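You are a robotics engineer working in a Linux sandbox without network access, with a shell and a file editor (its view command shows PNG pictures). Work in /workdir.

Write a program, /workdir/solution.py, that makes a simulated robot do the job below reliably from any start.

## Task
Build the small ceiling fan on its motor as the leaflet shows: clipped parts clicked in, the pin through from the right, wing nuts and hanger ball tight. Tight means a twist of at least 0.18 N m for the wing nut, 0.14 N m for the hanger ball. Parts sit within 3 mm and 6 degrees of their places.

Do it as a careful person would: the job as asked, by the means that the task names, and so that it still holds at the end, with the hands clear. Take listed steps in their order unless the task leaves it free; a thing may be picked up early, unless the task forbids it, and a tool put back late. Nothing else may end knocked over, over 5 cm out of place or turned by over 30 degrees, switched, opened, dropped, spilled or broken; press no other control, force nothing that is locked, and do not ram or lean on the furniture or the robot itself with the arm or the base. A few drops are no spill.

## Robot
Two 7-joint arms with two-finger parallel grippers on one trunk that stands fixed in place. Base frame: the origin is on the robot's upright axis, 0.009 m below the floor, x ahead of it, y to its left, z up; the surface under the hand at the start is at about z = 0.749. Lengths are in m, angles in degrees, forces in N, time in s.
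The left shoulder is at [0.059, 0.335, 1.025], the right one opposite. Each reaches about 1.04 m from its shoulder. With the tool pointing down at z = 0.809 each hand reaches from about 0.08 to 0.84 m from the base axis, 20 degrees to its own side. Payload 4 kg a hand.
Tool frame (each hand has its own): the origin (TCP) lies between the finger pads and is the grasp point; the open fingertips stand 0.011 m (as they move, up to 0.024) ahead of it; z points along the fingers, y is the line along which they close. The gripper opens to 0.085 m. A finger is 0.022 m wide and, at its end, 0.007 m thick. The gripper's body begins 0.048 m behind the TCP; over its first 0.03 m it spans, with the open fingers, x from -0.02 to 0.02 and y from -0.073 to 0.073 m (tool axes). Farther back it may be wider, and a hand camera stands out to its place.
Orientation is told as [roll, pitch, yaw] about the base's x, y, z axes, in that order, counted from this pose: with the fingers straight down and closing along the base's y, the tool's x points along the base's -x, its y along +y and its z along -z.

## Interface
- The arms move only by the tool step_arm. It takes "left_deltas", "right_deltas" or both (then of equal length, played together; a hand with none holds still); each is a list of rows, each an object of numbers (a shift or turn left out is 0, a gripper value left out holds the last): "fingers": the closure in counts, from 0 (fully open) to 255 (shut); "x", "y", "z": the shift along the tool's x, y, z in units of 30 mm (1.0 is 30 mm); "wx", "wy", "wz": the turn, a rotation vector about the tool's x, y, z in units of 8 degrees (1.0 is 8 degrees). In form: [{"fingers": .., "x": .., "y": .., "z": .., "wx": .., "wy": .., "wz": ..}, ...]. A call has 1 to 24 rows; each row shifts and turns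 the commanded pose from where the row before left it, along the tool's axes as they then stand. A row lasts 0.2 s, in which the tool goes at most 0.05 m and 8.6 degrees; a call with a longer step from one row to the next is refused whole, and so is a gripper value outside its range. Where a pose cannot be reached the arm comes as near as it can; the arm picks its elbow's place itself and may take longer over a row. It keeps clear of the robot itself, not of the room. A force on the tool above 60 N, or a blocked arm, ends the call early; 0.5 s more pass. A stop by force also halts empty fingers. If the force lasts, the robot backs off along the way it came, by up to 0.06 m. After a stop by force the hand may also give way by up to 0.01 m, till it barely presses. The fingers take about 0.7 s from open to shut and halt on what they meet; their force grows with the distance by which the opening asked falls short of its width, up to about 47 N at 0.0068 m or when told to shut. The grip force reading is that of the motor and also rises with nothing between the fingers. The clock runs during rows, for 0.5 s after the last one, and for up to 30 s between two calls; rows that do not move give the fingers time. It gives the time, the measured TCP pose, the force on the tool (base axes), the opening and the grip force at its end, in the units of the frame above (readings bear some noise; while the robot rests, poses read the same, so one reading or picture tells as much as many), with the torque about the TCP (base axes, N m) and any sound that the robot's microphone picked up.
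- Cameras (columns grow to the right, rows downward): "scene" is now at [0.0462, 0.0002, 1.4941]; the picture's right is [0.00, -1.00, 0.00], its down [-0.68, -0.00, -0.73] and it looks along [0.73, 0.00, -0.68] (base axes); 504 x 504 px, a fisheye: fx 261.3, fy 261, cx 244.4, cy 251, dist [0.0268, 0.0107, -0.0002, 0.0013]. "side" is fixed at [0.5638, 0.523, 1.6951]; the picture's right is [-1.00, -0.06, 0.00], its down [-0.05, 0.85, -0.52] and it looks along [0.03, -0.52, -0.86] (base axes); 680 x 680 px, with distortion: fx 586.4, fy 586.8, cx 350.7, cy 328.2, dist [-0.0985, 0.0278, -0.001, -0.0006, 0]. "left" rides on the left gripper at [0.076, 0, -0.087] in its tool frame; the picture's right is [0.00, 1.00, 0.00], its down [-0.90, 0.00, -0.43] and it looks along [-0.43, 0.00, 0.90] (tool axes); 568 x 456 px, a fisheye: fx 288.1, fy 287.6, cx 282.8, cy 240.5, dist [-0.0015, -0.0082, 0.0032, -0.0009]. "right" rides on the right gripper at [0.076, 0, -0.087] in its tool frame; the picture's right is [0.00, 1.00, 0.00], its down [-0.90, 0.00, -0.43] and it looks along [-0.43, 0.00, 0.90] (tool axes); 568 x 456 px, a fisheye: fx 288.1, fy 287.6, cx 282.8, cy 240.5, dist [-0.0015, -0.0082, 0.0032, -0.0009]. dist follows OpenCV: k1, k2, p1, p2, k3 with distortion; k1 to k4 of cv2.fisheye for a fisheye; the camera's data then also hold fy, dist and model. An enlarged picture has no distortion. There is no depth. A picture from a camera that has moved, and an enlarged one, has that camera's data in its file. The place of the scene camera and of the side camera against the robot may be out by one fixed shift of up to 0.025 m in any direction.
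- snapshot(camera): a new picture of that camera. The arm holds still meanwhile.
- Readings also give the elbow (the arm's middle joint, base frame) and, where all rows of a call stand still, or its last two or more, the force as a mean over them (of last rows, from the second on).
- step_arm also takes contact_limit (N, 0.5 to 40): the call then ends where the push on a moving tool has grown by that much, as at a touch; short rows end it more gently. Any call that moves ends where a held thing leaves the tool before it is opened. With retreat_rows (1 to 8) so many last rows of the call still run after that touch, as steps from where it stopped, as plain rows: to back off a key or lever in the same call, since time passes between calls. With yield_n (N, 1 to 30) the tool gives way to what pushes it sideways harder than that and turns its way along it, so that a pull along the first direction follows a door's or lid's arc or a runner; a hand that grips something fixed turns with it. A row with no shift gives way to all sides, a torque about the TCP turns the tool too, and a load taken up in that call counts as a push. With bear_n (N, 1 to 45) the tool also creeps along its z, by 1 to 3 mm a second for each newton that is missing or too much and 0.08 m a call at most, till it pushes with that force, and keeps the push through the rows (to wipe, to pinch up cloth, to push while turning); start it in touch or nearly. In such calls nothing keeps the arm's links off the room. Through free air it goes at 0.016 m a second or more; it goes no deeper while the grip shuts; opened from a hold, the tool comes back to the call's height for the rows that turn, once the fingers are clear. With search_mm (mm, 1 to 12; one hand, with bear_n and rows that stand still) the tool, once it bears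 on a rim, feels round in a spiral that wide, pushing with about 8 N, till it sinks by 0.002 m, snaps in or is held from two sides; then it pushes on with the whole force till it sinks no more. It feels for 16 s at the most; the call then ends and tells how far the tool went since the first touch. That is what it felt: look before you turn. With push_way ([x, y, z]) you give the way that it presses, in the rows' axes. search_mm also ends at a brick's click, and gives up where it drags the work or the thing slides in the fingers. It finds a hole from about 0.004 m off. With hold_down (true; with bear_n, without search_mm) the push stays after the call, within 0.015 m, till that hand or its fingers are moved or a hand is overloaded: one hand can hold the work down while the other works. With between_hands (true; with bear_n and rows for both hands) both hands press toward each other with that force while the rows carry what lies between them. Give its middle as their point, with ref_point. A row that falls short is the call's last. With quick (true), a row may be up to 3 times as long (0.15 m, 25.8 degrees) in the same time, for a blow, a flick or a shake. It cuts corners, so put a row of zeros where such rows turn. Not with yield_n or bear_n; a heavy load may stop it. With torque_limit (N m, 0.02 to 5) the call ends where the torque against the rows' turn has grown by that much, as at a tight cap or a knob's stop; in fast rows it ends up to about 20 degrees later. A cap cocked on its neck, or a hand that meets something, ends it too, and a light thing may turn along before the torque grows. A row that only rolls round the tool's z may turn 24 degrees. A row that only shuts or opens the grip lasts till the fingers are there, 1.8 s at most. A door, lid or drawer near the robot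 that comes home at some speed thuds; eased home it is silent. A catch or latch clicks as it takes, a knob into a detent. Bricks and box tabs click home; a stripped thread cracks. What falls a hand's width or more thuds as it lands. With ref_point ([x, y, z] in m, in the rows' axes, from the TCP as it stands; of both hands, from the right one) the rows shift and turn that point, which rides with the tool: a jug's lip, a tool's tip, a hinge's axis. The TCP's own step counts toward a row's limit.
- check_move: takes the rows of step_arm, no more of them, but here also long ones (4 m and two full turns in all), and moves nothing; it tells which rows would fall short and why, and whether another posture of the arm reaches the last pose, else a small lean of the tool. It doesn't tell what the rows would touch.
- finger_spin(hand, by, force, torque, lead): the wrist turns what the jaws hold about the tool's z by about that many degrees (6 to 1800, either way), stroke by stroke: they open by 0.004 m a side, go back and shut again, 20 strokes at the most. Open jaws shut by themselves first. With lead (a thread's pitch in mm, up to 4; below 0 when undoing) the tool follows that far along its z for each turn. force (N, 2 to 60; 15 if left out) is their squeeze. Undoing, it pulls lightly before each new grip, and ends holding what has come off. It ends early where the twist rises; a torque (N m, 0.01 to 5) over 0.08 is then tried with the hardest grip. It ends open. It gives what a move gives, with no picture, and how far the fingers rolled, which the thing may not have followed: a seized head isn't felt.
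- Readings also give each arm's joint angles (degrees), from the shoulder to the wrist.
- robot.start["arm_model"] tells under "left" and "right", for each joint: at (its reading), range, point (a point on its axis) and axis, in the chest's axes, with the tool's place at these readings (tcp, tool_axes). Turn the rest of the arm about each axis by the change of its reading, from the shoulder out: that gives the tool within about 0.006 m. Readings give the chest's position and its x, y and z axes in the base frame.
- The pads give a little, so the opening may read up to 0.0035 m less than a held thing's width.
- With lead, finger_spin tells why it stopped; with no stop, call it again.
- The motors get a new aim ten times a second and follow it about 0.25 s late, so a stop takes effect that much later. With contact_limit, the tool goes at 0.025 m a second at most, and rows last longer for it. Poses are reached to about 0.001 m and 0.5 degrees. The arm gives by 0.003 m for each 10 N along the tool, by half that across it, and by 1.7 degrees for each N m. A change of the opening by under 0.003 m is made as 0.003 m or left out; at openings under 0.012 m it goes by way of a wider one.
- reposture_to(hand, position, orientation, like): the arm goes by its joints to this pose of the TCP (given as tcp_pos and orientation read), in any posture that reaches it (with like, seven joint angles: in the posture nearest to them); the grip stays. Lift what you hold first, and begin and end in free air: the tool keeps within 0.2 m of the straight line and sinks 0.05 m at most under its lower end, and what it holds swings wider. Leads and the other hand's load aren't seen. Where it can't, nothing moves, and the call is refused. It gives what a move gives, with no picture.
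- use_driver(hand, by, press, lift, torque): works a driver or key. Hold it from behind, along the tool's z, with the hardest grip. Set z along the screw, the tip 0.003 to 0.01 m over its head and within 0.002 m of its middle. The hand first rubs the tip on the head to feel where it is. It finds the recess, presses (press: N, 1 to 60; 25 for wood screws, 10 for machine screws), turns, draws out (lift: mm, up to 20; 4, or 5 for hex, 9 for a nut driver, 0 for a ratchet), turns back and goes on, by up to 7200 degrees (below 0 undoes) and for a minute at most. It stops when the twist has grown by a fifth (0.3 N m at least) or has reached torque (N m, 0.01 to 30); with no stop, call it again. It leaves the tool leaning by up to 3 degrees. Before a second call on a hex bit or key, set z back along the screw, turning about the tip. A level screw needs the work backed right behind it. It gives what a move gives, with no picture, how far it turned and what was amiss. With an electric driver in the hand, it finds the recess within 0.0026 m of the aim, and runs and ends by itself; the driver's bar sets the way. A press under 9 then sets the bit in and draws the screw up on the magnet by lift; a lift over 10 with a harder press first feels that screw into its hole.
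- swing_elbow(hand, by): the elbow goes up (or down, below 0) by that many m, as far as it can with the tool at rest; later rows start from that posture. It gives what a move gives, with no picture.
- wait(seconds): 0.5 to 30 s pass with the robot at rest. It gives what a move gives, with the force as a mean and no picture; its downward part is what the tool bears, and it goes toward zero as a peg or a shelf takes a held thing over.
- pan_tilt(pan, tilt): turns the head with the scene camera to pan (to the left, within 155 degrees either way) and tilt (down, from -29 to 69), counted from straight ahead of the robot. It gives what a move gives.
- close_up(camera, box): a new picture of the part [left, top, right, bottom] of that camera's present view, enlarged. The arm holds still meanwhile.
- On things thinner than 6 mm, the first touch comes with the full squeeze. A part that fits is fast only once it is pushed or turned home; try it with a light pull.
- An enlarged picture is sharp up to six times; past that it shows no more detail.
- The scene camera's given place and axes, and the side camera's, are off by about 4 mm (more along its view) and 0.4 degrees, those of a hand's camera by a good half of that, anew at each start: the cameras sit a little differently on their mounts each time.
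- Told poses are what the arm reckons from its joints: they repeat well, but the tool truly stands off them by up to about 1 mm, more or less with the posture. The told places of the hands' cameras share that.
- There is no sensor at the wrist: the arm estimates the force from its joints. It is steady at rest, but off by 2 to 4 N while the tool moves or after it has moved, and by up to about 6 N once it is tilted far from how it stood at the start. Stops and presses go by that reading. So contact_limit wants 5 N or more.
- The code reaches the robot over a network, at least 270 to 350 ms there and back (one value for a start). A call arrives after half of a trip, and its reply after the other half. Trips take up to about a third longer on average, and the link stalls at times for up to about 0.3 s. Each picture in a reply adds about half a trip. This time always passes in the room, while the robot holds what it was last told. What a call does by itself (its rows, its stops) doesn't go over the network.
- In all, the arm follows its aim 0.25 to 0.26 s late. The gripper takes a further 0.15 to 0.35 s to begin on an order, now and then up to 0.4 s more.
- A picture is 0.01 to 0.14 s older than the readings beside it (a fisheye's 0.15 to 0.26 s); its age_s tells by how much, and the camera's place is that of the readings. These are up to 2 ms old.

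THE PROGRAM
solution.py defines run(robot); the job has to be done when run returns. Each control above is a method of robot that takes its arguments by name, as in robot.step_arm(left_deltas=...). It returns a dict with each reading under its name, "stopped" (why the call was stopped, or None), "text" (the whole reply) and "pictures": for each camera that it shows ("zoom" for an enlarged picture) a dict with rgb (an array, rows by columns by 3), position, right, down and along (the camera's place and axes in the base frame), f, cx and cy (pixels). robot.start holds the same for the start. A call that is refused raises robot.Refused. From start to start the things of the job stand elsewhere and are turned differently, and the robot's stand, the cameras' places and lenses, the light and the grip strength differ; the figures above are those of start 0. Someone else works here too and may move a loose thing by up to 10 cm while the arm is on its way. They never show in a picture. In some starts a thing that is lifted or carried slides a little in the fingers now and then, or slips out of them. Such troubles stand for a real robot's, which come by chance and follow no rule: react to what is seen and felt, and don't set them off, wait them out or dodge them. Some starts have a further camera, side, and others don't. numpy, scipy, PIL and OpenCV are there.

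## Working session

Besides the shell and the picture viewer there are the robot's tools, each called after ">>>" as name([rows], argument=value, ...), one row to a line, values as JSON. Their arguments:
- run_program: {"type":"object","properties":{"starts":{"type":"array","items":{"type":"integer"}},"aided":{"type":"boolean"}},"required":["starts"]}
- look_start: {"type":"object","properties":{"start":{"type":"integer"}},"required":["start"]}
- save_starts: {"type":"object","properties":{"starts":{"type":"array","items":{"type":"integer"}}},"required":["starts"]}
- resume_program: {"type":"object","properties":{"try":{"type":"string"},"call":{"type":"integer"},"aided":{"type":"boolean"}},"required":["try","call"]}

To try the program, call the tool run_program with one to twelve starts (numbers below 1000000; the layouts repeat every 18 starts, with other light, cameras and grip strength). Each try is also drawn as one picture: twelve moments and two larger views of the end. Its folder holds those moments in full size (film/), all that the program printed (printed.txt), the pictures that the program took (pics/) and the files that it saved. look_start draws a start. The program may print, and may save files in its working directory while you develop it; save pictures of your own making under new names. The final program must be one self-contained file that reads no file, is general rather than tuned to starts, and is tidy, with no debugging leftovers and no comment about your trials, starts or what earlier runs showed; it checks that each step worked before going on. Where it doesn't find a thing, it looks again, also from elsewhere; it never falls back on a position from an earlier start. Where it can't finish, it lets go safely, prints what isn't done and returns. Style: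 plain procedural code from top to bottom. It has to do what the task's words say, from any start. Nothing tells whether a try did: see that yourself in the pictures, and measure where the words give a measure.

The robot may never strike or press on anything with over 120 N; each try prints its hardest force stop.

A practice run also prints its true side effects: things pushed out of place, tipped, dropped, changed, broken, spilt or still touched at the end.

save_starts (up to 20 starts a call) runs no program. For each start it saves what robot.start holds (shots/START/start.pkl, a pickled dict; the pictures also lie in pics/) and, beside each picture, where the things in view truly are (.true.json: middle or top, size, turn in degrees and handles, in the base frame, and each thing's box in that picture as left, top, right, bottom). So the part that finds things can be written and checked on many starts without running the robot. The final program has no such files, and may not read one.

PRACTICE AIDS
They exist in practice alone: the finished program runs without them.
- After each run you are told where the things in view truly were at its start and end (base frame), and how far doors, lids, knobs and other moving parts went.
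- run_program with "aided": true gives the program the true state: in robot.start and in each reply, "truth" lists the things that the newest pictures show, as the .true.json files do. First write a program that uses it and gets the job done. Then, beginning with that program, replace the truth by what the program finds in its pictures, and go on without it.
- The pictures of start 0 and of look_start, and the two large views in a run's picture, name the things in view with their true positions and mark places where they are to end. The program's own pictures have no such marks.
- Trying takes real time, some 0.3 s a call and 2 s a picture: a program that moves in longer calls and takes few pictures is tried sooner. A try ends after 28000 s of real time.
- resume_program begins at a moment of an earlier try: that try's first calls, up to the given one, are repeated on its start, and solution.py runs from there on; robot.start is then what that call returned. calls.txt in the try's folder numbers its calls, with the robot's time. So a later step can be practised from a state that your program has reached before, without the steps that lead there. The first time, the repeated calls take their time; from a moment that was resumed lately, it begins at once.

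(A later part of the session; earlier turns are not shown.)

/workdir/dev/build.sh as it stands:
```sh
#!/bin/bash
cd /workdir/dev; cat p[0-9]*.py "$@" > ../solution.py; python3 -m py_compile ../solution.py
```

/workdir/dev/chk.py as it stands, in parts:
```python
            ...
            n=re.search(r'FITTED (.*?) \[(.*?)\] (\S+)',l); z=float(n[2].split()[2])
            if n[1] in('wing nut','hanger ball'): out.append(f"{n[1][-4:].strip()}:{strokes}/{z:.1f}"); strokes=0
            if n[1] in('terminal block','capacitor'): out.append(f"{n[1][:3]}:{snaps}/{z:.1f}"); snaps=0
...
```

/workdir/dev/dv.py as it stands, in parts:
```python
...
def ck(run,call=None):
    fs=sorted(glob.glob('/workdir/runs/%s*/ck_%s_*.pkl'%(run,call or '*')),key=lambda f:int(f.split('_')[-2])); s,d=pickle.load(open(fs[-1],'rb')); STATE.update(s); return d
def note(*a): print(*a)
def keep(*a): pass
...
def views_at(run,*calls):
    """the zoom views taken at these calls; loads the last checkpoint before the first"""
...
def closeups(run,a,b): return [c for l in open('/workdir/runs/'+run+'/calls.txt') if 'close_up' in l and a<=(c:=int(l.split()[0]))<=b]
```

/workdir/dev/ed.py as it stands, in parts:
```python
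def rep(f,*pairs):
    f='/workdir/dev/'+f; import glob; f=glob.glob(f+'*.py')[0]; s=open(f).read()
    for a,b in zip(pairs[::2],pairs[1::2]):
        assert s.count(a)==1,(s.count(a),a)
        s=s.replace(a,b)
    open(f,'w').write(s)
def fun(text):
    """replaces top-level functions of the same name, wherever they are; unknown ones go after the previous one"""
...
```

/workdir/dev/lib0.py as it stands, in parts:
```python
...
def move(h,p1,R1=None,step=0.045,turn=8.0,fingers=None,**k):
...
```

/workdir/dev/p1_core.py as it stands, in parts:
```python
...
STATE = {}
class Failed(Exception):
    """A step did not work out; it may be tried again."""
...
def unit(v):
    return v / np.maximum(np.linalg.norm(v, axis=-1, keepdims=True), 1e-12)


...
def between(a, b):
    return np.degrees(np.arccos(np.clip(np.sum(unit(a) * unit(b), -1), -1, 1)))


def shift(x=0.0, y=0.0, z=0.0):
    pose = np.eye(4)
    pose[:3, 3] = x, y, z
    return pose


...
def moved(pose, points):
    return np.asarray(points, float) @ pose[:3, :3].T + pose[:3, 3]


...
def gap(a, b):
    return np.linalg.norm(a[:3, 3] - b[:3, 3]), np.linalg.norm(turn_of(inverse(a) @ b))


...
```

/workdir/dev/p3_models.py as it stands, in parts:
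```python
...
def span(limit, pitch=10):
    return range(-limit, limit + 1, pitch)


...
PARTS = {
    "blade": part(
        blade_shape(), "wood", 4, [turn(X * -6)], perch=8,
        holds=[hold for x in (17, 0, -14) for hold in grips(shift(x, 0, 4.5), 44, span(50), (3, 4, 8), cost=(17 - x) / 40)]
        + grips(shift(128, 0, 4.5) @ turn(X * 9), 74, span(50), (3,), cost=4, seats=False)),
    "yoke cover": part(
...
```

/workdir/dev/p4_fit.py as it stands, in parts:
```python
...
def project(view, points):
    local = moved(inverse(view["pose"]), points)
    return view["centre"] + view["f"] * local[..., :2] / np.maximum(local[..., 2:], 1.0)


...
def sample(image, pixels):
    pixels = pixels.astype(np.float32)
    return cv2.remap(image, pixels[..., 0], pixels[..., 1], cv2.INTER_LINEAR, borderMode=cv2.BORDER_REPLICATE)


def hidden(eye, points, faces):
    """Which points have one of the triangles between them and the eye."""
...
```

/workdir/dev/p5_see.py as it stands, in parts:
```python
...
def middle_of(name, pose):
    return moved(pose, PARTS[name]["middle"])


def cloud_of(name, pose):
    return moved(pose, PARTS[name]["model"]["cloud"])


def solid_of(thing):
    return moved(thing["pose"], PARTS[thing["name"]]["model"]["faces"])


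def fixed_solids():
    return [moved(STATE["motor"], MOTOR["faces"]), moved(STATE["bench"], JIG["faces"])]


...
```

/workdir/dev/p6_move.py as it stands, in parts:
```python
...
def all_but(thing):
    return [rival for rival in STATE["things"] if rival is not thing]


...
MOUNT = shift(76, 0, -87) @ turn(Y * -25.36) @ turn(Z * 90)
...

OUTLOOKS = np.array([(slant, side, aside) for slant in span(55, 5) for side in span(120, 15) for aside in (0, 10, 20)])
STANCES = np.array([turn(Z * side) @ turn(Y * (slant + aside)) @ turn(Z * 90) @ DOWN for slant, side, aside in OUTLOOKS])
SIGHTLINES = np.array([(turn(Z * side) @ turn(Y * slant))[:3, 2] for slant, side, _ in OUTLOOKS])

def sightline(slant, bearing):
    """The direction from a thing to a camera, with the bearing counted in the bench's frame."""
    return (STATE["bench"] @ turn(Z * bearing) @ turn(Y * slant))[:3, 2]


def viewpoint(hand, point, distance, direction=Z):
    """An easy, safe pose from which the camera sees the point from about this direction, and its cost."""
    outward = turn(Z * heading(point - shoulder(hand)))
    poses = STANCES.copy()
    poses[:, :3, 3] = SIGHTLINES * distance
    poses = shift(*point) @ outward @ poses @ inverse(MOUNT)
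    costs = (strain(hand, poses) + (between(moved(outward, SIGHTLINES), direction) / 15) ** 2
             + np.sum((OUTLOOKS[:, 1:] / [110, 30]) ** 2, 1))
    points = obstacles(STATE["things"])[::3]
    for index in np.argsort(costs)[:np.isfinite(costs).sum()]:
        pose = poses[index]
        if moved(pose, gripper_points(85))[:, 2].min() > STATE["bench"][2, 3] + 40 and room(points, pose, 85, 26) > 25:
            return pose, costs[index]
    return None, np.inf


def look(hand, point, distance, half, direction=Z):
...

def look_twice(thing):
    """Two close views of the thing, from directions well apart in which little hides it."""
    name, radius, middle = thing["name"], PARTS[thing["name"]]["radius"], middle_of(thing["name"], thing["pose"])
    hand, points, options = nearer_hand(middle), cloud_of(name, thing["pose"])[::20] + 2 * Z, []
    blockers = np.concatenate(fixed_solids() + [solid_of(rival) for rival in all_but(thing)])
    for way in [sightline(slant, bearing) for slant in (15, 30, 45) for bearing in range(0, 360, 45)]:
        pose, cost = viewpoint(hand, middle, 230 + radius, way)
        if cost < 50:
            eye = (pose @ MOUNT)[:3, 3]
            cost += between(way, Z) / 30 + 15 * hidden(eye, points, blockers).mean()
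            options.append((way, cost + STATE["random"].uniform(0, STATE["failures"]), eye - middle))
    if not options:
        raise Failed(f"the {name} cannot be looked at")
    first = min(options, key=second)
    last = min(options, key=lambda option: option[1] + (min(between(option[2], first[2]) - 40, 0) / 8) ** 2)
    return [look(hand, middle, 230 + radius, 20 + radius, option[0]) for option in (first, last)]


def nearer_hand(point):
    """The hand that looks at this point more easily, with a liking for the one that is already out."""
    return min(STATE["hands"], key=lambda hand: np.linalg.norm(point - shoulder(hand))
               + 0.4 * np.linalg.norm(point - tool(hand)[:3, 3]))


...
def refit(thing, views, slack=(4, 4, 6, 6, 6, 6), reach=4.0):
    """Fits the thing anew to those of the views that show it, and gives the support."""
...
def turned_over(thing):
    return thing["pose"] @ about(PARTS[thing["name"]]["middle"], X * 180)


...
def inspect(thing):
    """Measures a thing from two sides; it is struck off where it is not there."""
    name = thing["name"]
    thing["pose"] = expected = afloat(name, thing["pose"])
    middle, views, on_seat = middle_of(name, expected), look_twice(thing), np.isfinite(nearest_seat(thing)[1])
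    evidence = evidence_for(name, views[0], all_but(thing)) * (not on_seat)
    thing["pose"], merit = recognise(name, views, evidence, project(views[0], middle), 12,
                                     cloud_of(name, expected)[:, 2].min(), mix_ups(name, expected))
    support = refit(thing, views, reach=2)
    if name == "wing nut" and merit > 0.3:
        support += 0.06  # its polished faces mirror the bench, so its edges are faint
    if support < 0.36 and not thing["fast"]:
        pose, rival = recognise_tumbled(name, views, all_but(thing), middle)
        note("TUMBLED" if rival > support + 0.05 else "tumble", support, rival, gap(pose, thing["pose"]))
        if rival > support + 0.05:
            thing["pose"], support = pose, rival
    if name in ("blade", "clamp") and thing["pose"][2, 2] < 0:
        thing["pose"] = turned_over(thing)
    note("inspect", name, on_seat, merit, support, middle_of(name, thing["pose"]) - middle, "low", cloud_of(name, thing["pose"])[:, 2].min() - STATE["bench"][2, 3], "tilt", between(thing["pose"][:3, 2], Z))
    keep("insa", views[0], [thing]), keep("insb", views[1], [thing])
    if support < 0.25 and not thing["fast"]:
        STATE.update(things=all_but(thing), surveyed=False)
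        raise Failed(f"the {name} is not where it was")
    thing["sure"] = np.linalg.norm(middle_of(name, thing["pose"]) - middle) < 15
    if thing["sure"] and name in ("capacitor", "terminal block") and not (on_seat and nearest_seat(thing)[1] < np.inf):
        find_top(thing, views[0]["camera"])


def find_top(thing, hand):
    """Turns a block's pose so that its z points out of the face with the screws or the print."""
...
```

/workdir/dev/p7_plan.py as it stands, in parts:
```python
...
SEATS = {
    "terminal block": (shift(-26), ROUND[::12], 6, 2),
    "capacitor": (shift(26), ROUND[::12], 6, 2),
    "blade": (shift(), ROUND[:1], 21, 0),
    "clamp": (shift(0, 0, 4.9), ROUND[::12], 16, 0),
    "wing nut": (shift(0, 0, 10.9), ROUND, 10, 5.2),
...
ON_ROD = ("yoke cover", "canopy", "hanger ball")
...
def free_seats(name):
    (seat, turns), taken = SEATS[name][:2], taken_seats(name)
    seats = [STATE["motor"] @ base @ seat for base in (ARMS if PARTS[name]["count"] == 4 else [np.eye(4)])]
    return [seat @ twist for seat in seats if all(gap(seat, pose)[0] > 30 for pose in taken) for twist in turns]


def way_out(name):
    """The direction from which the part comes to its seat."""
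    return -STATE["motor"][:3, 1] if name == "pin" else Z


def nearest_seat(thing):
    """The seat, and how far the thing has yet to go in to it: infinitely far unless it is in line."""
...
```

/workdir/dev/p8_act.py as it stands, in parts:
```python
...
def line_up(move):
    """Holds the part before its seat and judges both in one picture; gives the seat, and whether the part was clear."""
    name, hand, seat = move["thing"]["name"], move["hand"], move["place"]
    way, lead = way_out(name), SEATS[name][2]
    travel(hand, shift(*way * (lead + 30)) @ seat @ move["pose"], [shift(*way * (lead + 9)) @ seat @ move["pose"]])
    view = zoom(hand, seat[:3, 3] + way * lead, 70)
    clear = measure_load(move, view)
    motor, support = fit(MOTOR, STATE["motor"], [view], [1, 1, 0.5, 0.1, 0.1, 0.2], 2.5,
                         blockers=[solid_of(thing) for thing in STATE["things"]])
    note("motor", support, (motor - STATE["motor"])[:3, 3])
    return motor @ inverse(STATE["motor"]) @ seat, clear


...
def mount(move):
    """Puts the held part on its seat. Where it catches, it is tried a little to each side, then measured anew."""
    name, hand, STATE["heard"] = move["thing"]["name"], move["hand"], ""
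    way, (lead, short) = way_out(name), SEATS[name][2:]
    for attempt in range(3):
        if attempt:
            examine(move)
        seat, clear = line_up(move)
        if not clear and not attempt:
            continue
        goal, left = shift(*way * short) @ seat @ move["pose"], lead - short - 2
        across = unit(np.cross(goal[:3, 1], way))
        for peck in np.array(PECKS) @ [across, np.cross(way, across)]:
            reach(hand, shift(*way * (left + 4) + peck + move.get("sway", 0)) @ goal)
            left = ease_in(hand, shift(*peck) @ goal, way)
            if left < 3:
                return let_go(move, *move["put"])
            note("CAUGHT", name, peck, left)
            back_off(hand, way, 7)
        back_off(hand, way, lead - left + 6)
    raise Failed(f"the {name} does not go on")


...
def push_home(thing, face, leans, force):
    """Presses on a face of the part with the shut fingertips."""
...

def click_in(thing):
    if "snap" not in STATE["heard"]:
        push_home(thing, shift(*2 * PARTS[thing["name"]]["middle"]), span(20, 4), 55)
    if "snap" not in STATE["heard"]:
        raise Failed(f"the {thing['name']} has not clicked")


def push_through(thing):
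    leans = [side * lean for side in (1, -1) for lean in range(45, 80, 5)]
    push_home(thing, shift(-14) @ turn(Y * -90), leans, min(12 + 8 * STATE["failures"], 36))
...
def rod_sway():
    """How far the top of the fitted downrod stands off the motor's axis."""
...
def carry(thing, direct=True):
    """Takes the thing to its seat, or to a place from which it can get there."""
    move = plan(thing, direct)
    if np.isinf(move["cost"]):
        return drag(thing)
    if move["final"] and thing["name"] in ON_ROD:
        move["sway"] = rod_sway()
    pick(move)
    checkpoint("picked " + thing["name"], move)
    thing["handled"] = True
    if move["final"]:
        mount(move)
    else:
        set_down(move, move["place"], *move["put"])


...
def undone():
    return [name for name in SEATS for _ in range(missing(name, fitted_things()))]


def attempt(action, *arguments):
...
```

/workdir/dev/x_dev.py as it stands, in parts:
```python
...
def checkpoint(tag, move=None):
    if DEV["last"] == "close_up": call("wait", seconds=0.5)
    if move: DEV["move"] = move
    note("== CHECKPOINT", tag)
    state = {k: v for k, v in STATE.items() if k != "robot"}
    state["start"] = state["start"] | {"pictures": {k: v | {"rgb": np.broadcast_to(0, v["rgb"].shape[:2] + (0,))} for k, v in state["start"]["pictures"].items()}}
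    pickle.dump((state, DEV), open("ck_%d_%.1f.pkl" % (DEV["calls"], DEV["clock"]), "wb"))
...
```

```bash
cd /workdir && ./P <<'E'
from ed import *
rep('p6','''def look_twice(thing):''','''def outlooks(thing, hand, points, middle, distance):
    """Ways to look at these points of the thing: the direction asked, its cost, the true one and the share hidden."""
    blockers, options = np.concatenate(fixed_solids() + [solid_of(rival) for rival in all_but(thing)]), []
    for way in [sightline(slant, bearing) for slant in (15, 30, 45) for bearing in range(0, 360, 45)]:
        pose, cost = viewpoint(hand, middle, distance, way)
        if cost < 50:
            eye = (pose @ MOUNT)[:3, 3]
            options.append((way, cost, unit(eye - middle), hidden(eye, points, blockers).mean()))
    if not options:
        raise Failed(f"the {thing['name']} cannot be looked at")
    return options


def look_twice(thing):''',
''' and not (on_seat and nearest_seat(thing)[1] < np.inf):
        find_top(thing, views[0]["camera"])''',''' and not thing["fast"]:
        find_top(thing)''',
'OUTLOOKS = np','ASPECTS = np','aside in OUTLOOKS]','aside in ASPECTS]','_ in OUTLOOKS]','_ in ASPECTS]','OUTLOOKS[:, 1:]','ASPECTS[:, 1:]')
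fun('''def look_twice(thing):
    """Two close views of the thing, from directions well apart in which little hides it."""
    name, radius, middle = thing["name"], PARTS[thing["name"]]["radius"], middle_of(thing["name"], thing["pose"])
    hand, points = nearer_hand(middle), cloud_of(name, thing["pose"])[::20] + 2 * Z
    options = [(way, cost + between(way, Z) / 30 + 15 * unseen + STATE["random"].uniform(0, STATE["failures"]), sight)
               for way, cost, sight, unseen in outlooks(thing, hand, points, middle, 230 + radius)]
    first = min(options, key=second)
    last = min(options, key=lambda option: option[1] + (min(between(option[2], first[2]) - 40, 0) / 8) ** 2)
    return [look(hand, middle, 230 + radius, 20 + radius, option[0]) for option in (first, last)]
''')
fun('''def find_top(thing):
    """Turns a block's pose so that its z points out of the face with the screws or the print."""
    strip = np.dstack([*np.meshgrid(np.linspace(-3.5, 3.5, 20), np.linspace(-11, 11, 60)), np.zeros((60, 20))])
    poses, votes = [thing["pose"], turned_over(thing)], [0.0, 0.0]
    for number, pose in enumerate(poses):
        top, normal, hand = pose @ shift(*2 * PARTS[thing["name"]]["middle"]), pose[:3, 2], nearer_hand(pose[:3, 3])
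        if normal[2] < -0.5:
            continue
        options = outlooks(thing, hand, moved(top, strip.reshape(-1, 3)[::7] * [1.7, 1.5, 1]), top[:3, 3], 230)
        way, clarity = max(((way, normal @ sight - 2 * unseen - cost / 200) for way, cost, sight, unseen in options),
                           key=second)
        view = look(hand, top[:3, 3], 230, 30, way)
        tones = np.log(sample(view["rgb"], project(view, moved(top, strip))) + 8)[..., 2]
        pattern = np.mean(np.std(tones - ndimage.gaussian_filter1d(tones, 8, axis=0), axis=0))
        note("top", thing["name"], pattern, clarity)
        keep("top", view, [thing])
        votes[number] = np.log(pattern / 0.08 + 0.01) * np.clip(clarity - 0.1, 0, 0.4)
    thing["pose"] = poses[int(np.argmax(votes))]
''')
fun('''def click_in(thing):
    if "snap" not in STATE["heard"]:
        find_top(thing)
        if thing["pose"][2, 2] < 0:
            raise Failed(f"the {thing['name']} is upside down")
        push_home(thing, shift(*2 * PARTS[thing["name"]]["middle"]), span(20, 4), 48)
    if "snap" not in STATE["heard"]:
        raise Failed(f"the {thing['name']} has not clicked")
''')
rep('p8','''    name, hand, seat = move["thing"]["name"], move["hand"], move["place"]
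    way, lead = way_out(name), SEATS[name][2]
''','''    name, hand = move["thing"]["name"], move["hand"]
    way, lead = way_out(name), SEATS[name][2]
    seat = min(free_seats(name), key=lambda seat: sum(gap(seat @ move["pose"], move["goal"])))
''','''    if move["final"] and thing["name"] in ON_ROD:
        move["sway"] = rod_sway()
''','''    move["goal"] = move["place"] @ move["pose"]
    move["sway"] = rod_sway() if move["final"] and thing["name"] in ON_ROD else 0
''','move.get("sway", 0)','move["sway"]')
E
./P <<'E'
from dv import *
import dv
# pattern on seated blocks in earlier pictures
strip = np.dstack([*np.meshgrid(np.linspace(-3.5, 3.5, 20), np.linspace(-11, 11, 60)), np.zeros((60, 20))])
R={'terminal block':[],'capacitor':[]}
for d in sorted(glob.glob('/workdir/runs/0[34][07]_*')):
    run=d.split('/')[-1]
    for l in open(d+'/log.txt'):
        for n in R:
            if 'FITTED '+n in l:
                c=int(l.split()[0]); cs=closeups(run,c-9,c)[-2:]; V=views_at(run,*cs)
                t=[t for t in STATE['things'] if t['name']==n][0]; refit(t,V,reach=2); top=t['pose']@shift(*2*PARTS[n]['middle'])
                tones=np.log(sample(V[0]['rgb'],project(V[0],moved(top,strip)))+8)[...,2]
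                R[n].append(np.mean(np.std(tones - ndimage.gaussian_filter1d(tones, 8, axis=0), axis=0)))
for n in R: print(n,np.sort(R[n]).round(2))
ck('040_start104',130); t=[t for t in STATE['things'] if t['name']=='terminal block'][0]
for pose in (t['pose'],turned_over(t)):
    top, normal, hand = pose @ shift(*2 * PARTS[t["name"]]["middle"]), pose[:3, 2], nearer_hand(pose[:3, 3])
    o=outlooks(t, hand, moved(top, strip.reshape(-1, 3)[::7] * [1.7, 1.5, 1]), top[:3, 3], 230)
    print(sorted([(round(normal@s-2*u-c/200,2),round(normal@s,2),round(u,2),round(c,1)) for w,c,s,u in o],key=lambda x:-x[1])[:5])
E
for f in runs/04[0]_*/log.txt runs/037_start29/log.txt; do grep -B7 "not yet tight" $f | grep "confirm\|stroke\|feel" | sed 's/stopped in \(row [0-9]*\).*measured one/\1 T/' | cut -c1-110 | tail -3; done
```

```text
terminal block [0.19 0.23 0.27 0.28 0.28 0.3  0.3  0.3  0.3  0.31 0.31 0.31 0.32 0.32 0.32 0.32 0.32 0.32 0.33 0.33 0.33 0.34 0.35]
capacitor [0.12 0.15 0.15 0.16 0.16 0.17 0.17 0.17 0.18 0.18 0.18 0.18 0.19 0.19 0.2  0.2  0.21 0.21 0.21 0.22 0.22 0.22 0.24]
[(np.float64(0.64), np.float64(0.64), np.float64(0.0), np.float64(1.0)), (np.float64(0.53), np.float64(0.53), np.float64(0.0), np.float64(1.1)), (np.float64(0.52), np.float64(0.53), np.float64(0.0), np.float64(1.6)), (np.float64(0.5), np.float64(0.5), np.float64(0.0), np.float64(0.6)), (np.float64(0.26), np.float64(0.27), np.float64(0.0), np.float64(0.5))]
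[(np.float64(0.69), np.float64(0.7), np.float64(0.0), np.float64(0.5)), (np.float64(0.55), np.float64(0.55), np.float64(0.0), np.float64(1.2)), (np.float64(0.49), np.float64(0.49), np.float64(0.0), np.float64(0.4)), (np.float64(0.45), np.float64(0.46), np.float64(0.0), np.float64(1.1)), (np.float64(0.4), np.float64(0.4), np.float64(0.0), np.float64(0.1))]
1214 t2320 feel None [ 0.75  0.4  -0.25] [ 0.6  0.  -0.7] {}
1215 t2322 stroke 13 row 4 T [720.9  95.8 843.9] [-0.1  3.8 -0.1] [-0.02 -0.12  0.04] w11.2 {}
1217 t2327 confirm None [721.1  97.3 843.8] [ 0.7  5.2 -0.2] [ 0.18  0.   -0.07] w11.5 {}
1006 t1752 feel None [ 0.04  0.48 -0.42] [-0.9 -0.8  1.5] {}
1007 t1757 stroke 13 None [754.3  22.6 842.4] [-1.3  0.3  2. ] [0.12 0.13 0.16] w11.1 {}
1011 t1765 feel stopped in row 2 (right hand): the force on the tool changed by as much as was asked; the comm
1406 t2561 stroke 13 row 5 T [722.4   9.1 836.7] [ 1.   0.3 -1.5] [0.01 0.09 0.27] w12.4 {}
1408 t2565 confirm row 10 T [721.4  14.  839.6] [0.2 3.3 0.6] [-0.03  0.02  0.21] w11.6 {}
1410 t2571 confirm None [722.   12.3 841.7] [-2.5  0.5  3.7] [0.07 0.27 0.03] w11.6 {}
1492 t2855 stroke 12 row 8 T [734.5 -12.3 840.3] [ 0.1 -0.8 -3.5] [-0.06 -0.24  0.08] w12.4 {}
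1494 t2860 confirm row 9 T [734.6 -12.3 840.8] [-0.6 -1.5 -2.3] [ 0.24 -0.25  0.27] w14.5 {}
1496 t2866 confirm None [737.6 -20.3 844. ] [-1.5 -9.4  1.1] [-0.03 -0.27  0.03] w13.3 {}
1425 t2730 feel None [-0.16 -0.26  0.46] [-1.2 -0.1  0.4] {}
1426 t2733 stroke 12 row 7 T [735.7 -12.1 835.6] [-0.2  0.2 -0.5] [-0.04  0.25 -0.04] w14.9 {}
1428 t2739 confirm None [739.9 -18.7 838. ] [ 3.4 -5.6  1.9] [-0.34  0.37 -0.1 ] w10.8 {}
```

```bash
cd /workdir && sed -i 's/np.log(pattern \/ 0.08 + 0.01)/np.log(pattern \/ 0.07 + 0.01)/' dev/p6_move.py && ./P <<'E'
from dv import *
V=views_at('040_start104',129); ck('040_start104',130); t=[t for t in STATE['things'] if t['name']=='terminal block'][0]
strip = np.dstack([*np.meshgrid(np.linspace(-3.5, 3.5, 20), np.linspace(-11, 11, 60)), np.zeros((60, 20))])
top=t['pose']@shift(*2*PARTS[t['name']]['middle'])
print(hidden(V[0]['pose'][:3,3],moved(top, strip.reshape(-1, 3)[::7] * [1.7, 1.5, 1]),np.concatenate(fixed_solids() + [solid_of(r) for r in all_but(t)])).mean())
E
ls runs/040_start104 | grep "ck_1[0-9][0-9]_"; ls runs/040_start114 | grep "ck_8[0-9][0-9]_"; cat > dev/e9.py <<'E'

def experiment():
    n = len(undone())
    for _ in range(40):
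        if len(undone()) < n or STATE["failures"] > 7: break
        attempt(advance, undone()[0]); checkpoint("step")
    print(' \n'*1200)
E
dev/build.sh x_dev.py e9.py
```

```text
0.7674418604651163
ck_113_231.7.pkl
ck_130_261.3.pkl
ck_142_278.7.pkl
ck_152_295.1.pkl
ck_166_317.0.pkl
ck_179_336.2.pkl
ck_197_362.1.pkl
ck_809_1332.6.pkl
ck_819_1347.0.pkl
ck_828_1361.0.pkl
ck_843_1381.2.pkl
ck_853_1396.5.pkl
ck_863_1412.8.pkl
ck_876_1431.1.pkl
ck_886_1451.9.pkl
ck_897_1468.6.pkl
```

>>> resume_program(try="040_start104", call=179, aided=true)

```text
start 104: the program ran to its end; ended at 537 s after 119 calls; force stops 0; side effects: none; picture: runs/041_start104/film.png
truly, at the start (base frame, m): small blade middle [0.493, 0.35, 0.753], turned 79.0 degrees; blade clamp middle [0.763, -0.286, 0.763], turned 0.0 degrees; small blade middle [0.62, 0.294, 0.765], turned 86.0 degrees; blade clamp middle [0.763, -0.347, 0.763], turned -4.0 degrees; small blade middle [0.663, 0.11, 0.751], turned 175.0 degrees; blade clamp middle [0.757, -0.412, 0.763], turned -12.0 degrees; small blade middle [0.811, 0.25, 0.759], turned -173.0 degrees; blade clamp middle [0.755, -0.458, 0.763], turned -4.0 degrees; short downrod middle [0.611, -0.285, 0.815], turned -94.0 degrees; clevis pin middle [0.491, -0.269, 0.753], turned 12.0 degrees; yoke cover middle [0.461, -0.169, 0.774], turned -33.0 degrees; ceiling canopy middle [0.486, -0.485, 0.763], turned 13.0 degrees; wing nut middle [0.753, -0.231, 0.753], turned 32.0 degrees; wing nut middle [0.663, -0.304, 0.753], turned 158.0 degrees; wing nut middle [0.691, -0.365, 0.753], turned -70.0 degrees; wing nut middle [0.654, -0.485, 0.753], turned -93.0 degrees
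truly, at the end (base frame, m): small blade middle [0.493, 0.35, 0.753], turned 79.0 degrees; blade clamp middle [0.763, -0.286, 0.763], turned 0.0 degrees; small blade middle [0.62, 0.294, 0.765], turned 86.0 degrees; blade clamp middle [0.763, -0.347, 0.763], turned -4.0 degrees; small blade middle [0.663, 0.11, 0.751], turned 175.0 degrees; blade clamp middle [0.757, -0.412, 0.763], turned -12.0 degrees; small blade middle [0.811, 0.25, 0.759], turned -173.0 degrees; blade clamp middle [0.755, -0.458, 0.763], turned -4.0 degrees; short downrod middle [0.611, -0.285, 0.815], turned -94.0 degrees; clevis pin middle [0.491, -0.269, 0.753], turned 12.0 degrees; yoke cover middle [0.461, -0.169, 0.774], turned -33.0 degrees; ceiling canopy middle [0.486, -0.485, 0.763], turned 13.0 degrees; wing nut middle [0.753, -0.231, 0.753], turned 32.0 degrees; wing nut middle [0.663, -0.304, 0.753], turned 158.0 degrees; wing nut middle [0.691, -0.365, 0.753], turned -70.0 degrees; wing nut middle [0.654, -0.485, 0.753], turned -93.0 degrees
Setback: the terminal block is upside down.
```

>>> resume_program(try="040_start114", call=863, aided=true)

```text
start 114: the program ran to its end; ended at 1615 s after 94 calls; force stops 0; side effects: none; picture: runs/042_start114/film.png
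truly, at the start (base frame, m): small blade middle [0.508, 0.302, 0.749], turned -73.0 degrees; blade clamp middle [0.774, -0.216, 0.753], turned -4.0 degrees; small blade middle [0.634, 0.371, 0.755], turned 86.0 degrees; blade clamp middle [0.774, -0.29, 0.753], turned -3.0 degrees; small blade middle [0.724, 0.364, 0.755], turned 86.0 degrees; blade clamp middle [0.766, -0.329, 0.753], turned -8.0 degrees; small blade middle [0.909, 0.396, 0.741], turned 145.0 degrees; blade clamp middle [0.761, -0.384, 0.753], turned -4.0 degrees; short downrod middle [0.619, -0.209, 0.805], turned -94.0 degrees; clevis pin middle [0.709, -0.153, 0.743], turned -109.0 degrees; yoke cover middle [0.487, -0.178, 0.764], turned 105.0 degrees; ceiling canopy middle [0.501, -0.322, 0.753], turned 94.0 degrees; wing nut middle [0.87, -0.209, 0.743], turned -171.0 degrees; wing nut middle [0.816, -0.168, 0.745], turned -6.0 degrees; wing nut middle [0.68, -0.353, 0.743], turned -5.0 degrees; wing nut middle [0.804, -0.443, 0.743], turned -97.0 degrees
truly, at the end (base frame, m): small blade middle [0.792, 0.132, 0.791], turned 40.0 degrees; blade clamp middle [0.607, -0.023, 0.797], turned 40.0 degrees; small blade middle [0.554, -0.067, 0.792], turned -140.0 degrees; blade clamp middle [0.728, -0.034, 0.797], turned -50.0 degrees; small blade middle [0.574, 0.152, 0.791], turned 129.0 degrees; blade clamp middle [0.618, 0.099, 0.798], turned -50.0 degrees; small blade middle [0.773, -0.086, 0.792], turned -50.0 degrees; blade clamp middle [0.739, 0.088, 0.797], turned 39.0 degrees; short downrod middle [0.619, -0.209, 0.805], turned -94.0 degrees; clevis pin middle [0.709, -0.153, 0.743], turned -109.0 degrees; yoke cover middle [0.511, 0.049, 0.764], turned 167.0 degrees; ceiling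 canopy middle [0.501, -0.322, 0.753], turned 94.0 degrees; wing nut middle [0.607, -0.023, 0.809], turned 66.0 degrees; wing nut middle [0.728, -0.033, 0.809], turned 47.0 degrees; wing nut middle [0.68, -0.353, 0.743], turned -5.0 degrees; wing nut middle [0.804, -0.443, 0.743], turned -97.0 degrees
```

```bash
cd /workdir; X="short\|feel \|confirm\|shut\| load " W=110 ./Q 041 104; grep -c snap runs/041_start104/log.txt; X="short\|feel \|confirm\|shut\| load " W=110 ./Q 042 114; ls runs/041_start104 | grep "^k" | tr '\n' ' '; ./P <<'E'
import glob,cv2,numpy as np
fs=sorted(glob.glob('/workdir/runs/041_start104/k*top.jpg')+glob.glob('/workdir/runs/041_start104/k*left.jpg'))+sorted(glob.glob('/workdir/runs/041_start104/k*insa.jpg'))[-1:]
cv2.imwrite('/workdir/my/a.png',np.hstack([cv2.resize(cv2.imread(f),(180,180),interpolation=cv2.INTER_AREA) for f in fs]))
E
```

```text
179 resumed 0.90 /workdir/runs/040_start104/ck_179_336.2.pkl
184 top block 0.01 0.98
184 FAILED advance (block) the block is upside down
196 inspect block False 0.53 0.54 [0.05 -0.3 -1.12] low 53.19 tilt 177.10
200 top block 0.01 0.99
210 pick block left lean 26.00 support 0.59 shift [-1.87 0.19 -0.09]
229 let go block 0.76 (0.67 1.13) inf
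235 pick block left lean 60.00 support 0.62 shift [1.11 -0.6 -0.07]
256 let go block 0.29 (0.66 0.33) 3.71
266 inspect block True 0.63 0.63 [-0.86 -0.56 -2.54] low 54.09 tilt 0.35
270 top block 0.33 0.99
275 top block 0.33 0.99
297 inspect block True 0.55 0.55 [-0.61 -0.22 -0.34] low 52.11 tilt 2.49
298 FITTED block [-0.46 -0.65 -0.34] 2.49 failures 1
298 real time 139.26 cpu 4.73
2
863 resumed 0.60 /workdir/runs/040_start114/ck_863_1412.8.pkl
868 pick nut right lean 30.00 support 0.36 shift [-1. 0.11 0.08]
874 rolled True 0.49 [0.32 -0.08 -0.16] [-15.65 -0.91 7.59]
886 let go nut 0.51 (0.27 0.14) 5.15
944 STOPPED step_arm row 1 (right hand): the held thing left the tool
956 inspect nut True 0.42 0.48 [-0.3 0.22 0.89] low 64.62 tilt 1.56
957 FITTED nut [0.59 -0.15 0.9 ] 1.56 failures 0
957 real time 400.64 cpu 3.31
k0184_top.jpg k0196_insa.jpg k0196_insb.jpg k0200_top.jpg k0210_pick.jpg k0218_load.jpg k0224_load.jpg k0229_left.jpg k0235_pick.jpg k0241_load.jpg k0247_load.jpg k0256_left.jpg k0266_insa.jpg k0266_insb.jpg k0270_top.jpg k0275_top.jpg k0297_insa.jpg k0297_insb.jpg 
```

View /workdir/my/a.png

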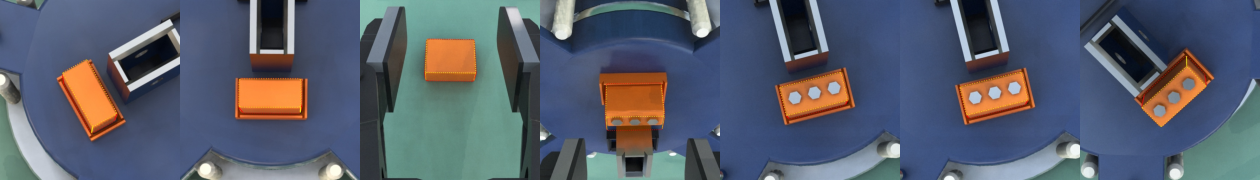

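```bash
cd /workdir; mkdir -p bak/043 && cp dev/p*.py bak/043/; python3 dev/chk.py 040; for s in 789125 89021; do grep -h "FAILED\|FITTED.*failures [2-9]\|DRAG\|REFUTED\|MISSING ([a-z]\|TUMBLED" runs/040_start$s/log.txt | cut -d' ' -f1,3- | cut -c1-100; echo; done; grep -h "inspect" runs/040_*/log.txt runs/037_*/log.txt | sed 's/wing nut/nut/; s/terminal block/block/; s/yoke cover/cover/; s/hanger ball/ball/' | awk '$6>0.3 && $7<0.37 {print $4,$5,$6,$7}' | sort | tr '\n' ';'
```

```text
040_start100 ter:1/0.1 cap:1/-0.6 nut:13/0.0 nut:14/-0.0 nut:13/-0.5 nut:13/0.1 ball:10/0.5
040_start103 ter:1/0.3 cap:1/0.4 nut:13/0.9 nut:13/0.3 nut:13/0.3 nut:13/1.5 ball:9/-0.4
040_start104 thud
040_start106 ter:1/0.2 cap:1/0.1 nut:13/0.9 nut:13/0.7 nut:13/0.6 nut:14/-0.0 ball:10/0.1
040_start114 ter:1/0.6 cap:1/-1.6 nut:13/0.8 nut:13/-0.1 nut:13/0.7 nut:13/0.6 ball:10/-0.0
040_start116 ter:1/0.1 cap:1/-0.1 nut:13/-0.4 nut:13/-0.3 nut:13/-0.8 nut:13/-0.1 ball:10/-0.5
040_start45683 ter:1/0.7 cap:1/0.6 nut:13/0.8 nut:13/0.7 nut:15/1.7 nut:13/0.4 ball:10/0.7
040_start89021 ter:1/-1.2 cap:1/0.3 nut:13/0.7 nut:13/1.1 nut:13/0.6 nut:14/0.6 ball:10/0.5
040_start123457 ter:1/0.2 cap:1/0.1 nut:13/0.1 nut:13/0.4 nut:13/0.6 nut:15/-0.0 ball:10/0.3
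040_start678914 ter:1/1.1 cap:1/0.3 nut:13/0.5 nut:13/1.4 nut:13/0.8 nut:13/0.7 ball:10/0.9
040_start789125 ter:1/-0.1 cap:1/-0.0 nut:14/-0.5 nut:13/0.4 nut:15/0.1 nut:15/-0.5 ball:10/-0.0
040_start912347 ter:1/0.9 cap:1/0.1 nut:13/0.4 nut:13/0.0 nut:14/0.7 nut:14/0.2 ball:10/-0.2
1015 FAILED advance (wing nut) the arm fell short
1071 TUMBLED 0.01 0.18 (56.76 98.61)
1071 FAILED advance (wing nut) the wing nut is not where it was
1243 FAILED advance (wing nut) the wing nut is not yet tight
1276 FITTED wing nut [-1.4  -0.31  0.06] 0.74 failures 3
1412 FAILED advance (wing nut) the wing nut is not yet tight
1496 TUMBLED 0.34 0.55 (6.71 21.18)
1504 DRAG 2.8 [ 26.41 -40.77   0.  ] 99 None [ 669.1 -382.1  777.4] [ 0.1  0.5 -1.9] [-0.1   0.08 -0
1505 FAILED advance (pin) the pin had to be drawn out first
1514 TUMBLED 0.00 0.61 (48.11 162.42)
1531 DRAG -0.0 [ 10.47 -36.7    0.  ] 66 None [ 648. -368.  781.] [ 1.4  0.2 -1.8] [0.04 0.2  0.  ] 
1532 FAILED advance (pin) the pin had to be drawn out first
1629 FITTED pin [ 1.09 -0.76 -1.29] 1.51 failures 2

352 FAILED advance (blade) the wing nut has moved
362 FAILED advance (blade) the wing nut is not where it was
485 DRAG 0.8 [80.63  3.67  0.  ] 52 None [916.5 209.4 772.2] [0.5 0.9 0.1] [-0.09 -0.09  0.13] w0.0 
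486 FAILED advance (blade) the blade had to be drawn out first
495 TUMBLED 0.05 0.58 (102.46 175.34)
512 DRAG 0.3 [71.19 16.71  0.  ] 36 None [922.2 224.6 772.7] [1.5 1.  0.5] [-0.05  0.09  0.04] w0.0 
513 FAILED advance (blade) the blade had to be drawn out first
658 FITTED blade [ 0.49 -0.25  0.57] 0.34 failures 4
1217 FAILED advance (wing nut) the wing nut has slipped out
1498 FAILED advance (wing nut) the wing nut is not yet tight
1552 FAILED advance (downrod) the downrod has slipped out
1636 FAILED advance (downrod) the downrod is not where it was
1710 REFUTED downrod
1795 DRAG 2.4 [-10.4  -82.29  -0.  ] 21 None [ 713.3 -276.1  785.5] [-1.2  0.8  3.5] [-0.14 -0.06 -0
1796 FAILED advance (downrod) the downrod had to be drawn out first
1835 FITTED downrod [0.34 0.66 0.73] 0.17 failures 3

ball False 0.70 0.28;ball False 0.74 0.33;ball False 0.75 0.34;ball True 0.32 0.33;ball True 0.32 0.33;ball True 0.32 0.34;canopy False 0.85 0.36;capacitor False 0.50 0.32;capacitor False 0.74 0.32;capacitor False 0.76 0.35;capacitor False 0.76 0.36;capacitor True 0.31 0.29;capacitor True 0.31 0.31;capacitor True 0.33 0.33;capacitor True 0.33 0.35;capacitor True 0.34 0.32;capacitor True 0.34 0.33;capacitor True 0.35 0.35;capacitor True 0.35 0.35;clamp False 0.63 0.30;clamp False 0.70 0.31;clamp False 0.72 0.30;clamp False 0.77 0.34;clamp False 0.77 0.34;clamp False 0.79 0.36;cover False 0.74 0.35;cover True 0.31 0.34;cover True 0.31 0.35;cover True 0.32 0.35;cover True 0.32 0.36;downrod False 0.49 0.25;downrod False 0.50 0.24;downrod False 0.51 0.30;downrod False 0.52 0.27;downrod False 0.54 0.36;downrod True 0.35 0.35;nut False 0.32 0.35;nut False 0.50 0.34;nut False 0.53 0.32;nut False 0.53 0.35;nut False 0.54 0.36;nut False 0.57 0.29;nut False 0.58 0.36;nut False 0.68 0.36;pin False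 0.69 0.34;pin False 0.78 0.33;
```

View /workdir/my/a.png

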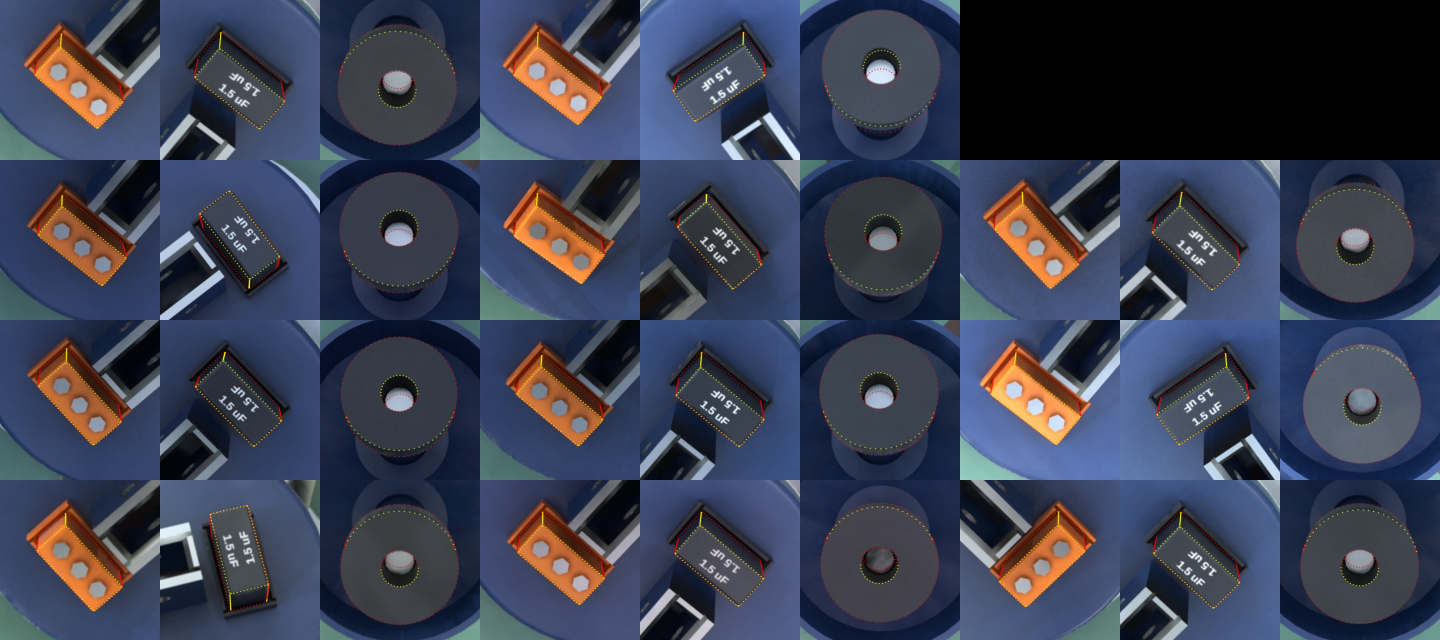

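```bash
cd /workdir && grep "inspect downrod" runs/040_*/log.txt runs/037_*/log.txt | awk '$7<0.37' | cut -c6-130; X="short\|feel \|confirm\|shut" W=120 ./Q 040 89021 1535 1836; ./K 040 89021 8 200 1636 1710 1786
```

```text
040_start89021/log.txt:1627 t3097 inspect downrod False 0.52 0.27 [-4.32 20.51  0.09] low 0.24 tilt 90.60
040_start89021/log.txt:1636 t3123 inspect downrod False 0.49 0.25 [0.01 0.39 0.06] low 0.76 tilt 90.07
040_start89021/log.txt:1710 t3260 inspect downrod False 0.50 0.24 [-0.48  1.25 -2.14] low -0.20 tilt 89.52
040_start89021/log.txt:1786 t3412 inspect downrod False 0.51 0.30 [ 0.23  0.72 -0.59] low -0.41 tilt 90.02
037_start19/log.txt:1226 t2230 inspect downrod False 0.54 0.36 [ 1.16  0.14 -0.25] low 5.50 tilt 1.04
037_start19/log.txt:1271 t2297 inspect downrod True 0.35 0.35 [ 1.48  0.03 -1.64] low 51.84 tilt 0.21
1538 inspect downrod False 0.64 0.47 [-0.03 -0.14 -0.06] low 6.32 tilt 0.15
1544 pick downrod right lean 9.86 support 0.48 shift [0.4 -0.4 0.09]
1550 load downrod 0.35 0.43 [-0. 0.25 0.61] [0.18 -0.15 0.02] w 20.70 0
1552 STOPPED step_arm row 6 (right hand): the held thing left the tool
1552 FAILED advance (downrod) the downrod has slipped out
1619 stock 0 False ((downrod 0.63)) MISSING ()
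1627 tumble 0.27 0.24 (110.03 179.67)
1627 inspect downrod False 0.52 0.27 [-4.32 20.51 0.09] low 0.24 tilt 90.60
1627 err!!! insb downrod [-4.95 20.77 0.08] tilt 91/90
1636 tumble 0.25 0.23 (111.10 179.15)
1636 inspect downrod False 0.49 0.25 [0.01 0.39 0.06] low 0.76 tilt 90.07
1636 err!!! insb downrod [-4.93 21.16 0.14] tilt 90/90
1636 FAILED advance (downrod) the downrod is not where it was
1702 stock 0 False ((downrod 0.56)) MISSING ()
1710 tumble 0.24 0.00 (62.52 55.66)
1710 inspect downrod False 0.50 0.24 [-0.48 1.25 -2.14] low -0.20 tilt 89.52
1710 err!!! insb downrod [-4.72 21.02 -0.62] tilt 90/90
1710 REFUTED downrod
1778 stock 1 False ((downrod 0.53)) MISSING ()
1786 tumble 0.30 0.00 (78.10 90.85)
1786 inspect downrod False 0.51 0.30 [0.23 0.72 -0.59] low -0.41 tilt 90.02
1787 drag options 50 (6 7 8 8 10 10 11 11 11 11 11 12 12 13 13 14 14 14 14 14 14 14 15 15 15 15 16 16 16 16 16 16 
1795 DRAG 2.4 [-10.4 -82.29 -0. ] 21 None [713.3 -276.1 785.5] [-1.2 0.8 3.5] [-0.14 -0.06 -0.1 ] w0.0
1796 FAILED advance (downrod) the downrod had to be drawn out first
1805 inspect downrod False 0.61 0.45 [-11.1 -5.35 -0.57] low -0.26 tilt 89.82
1811 pick downrod right lean 34.90 support 0.49 shift [0.2 -0.57 -0.05]
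1820 load downrod 0.35 0.61 [-0.17 0.11 0.12] [0.07 1.6 0.2 ] w 20.70 0
1826 load downrod 0.61 0.53 [0.21 0.13 -0.01] [0.23 -1.07 -0.23] w 20.70 0
1834 let go downrod 0.59 (0.27 0.31) 0.73
1835 FITTED downrod [0.34 0.66 0.73] 0.17 failures 3
```

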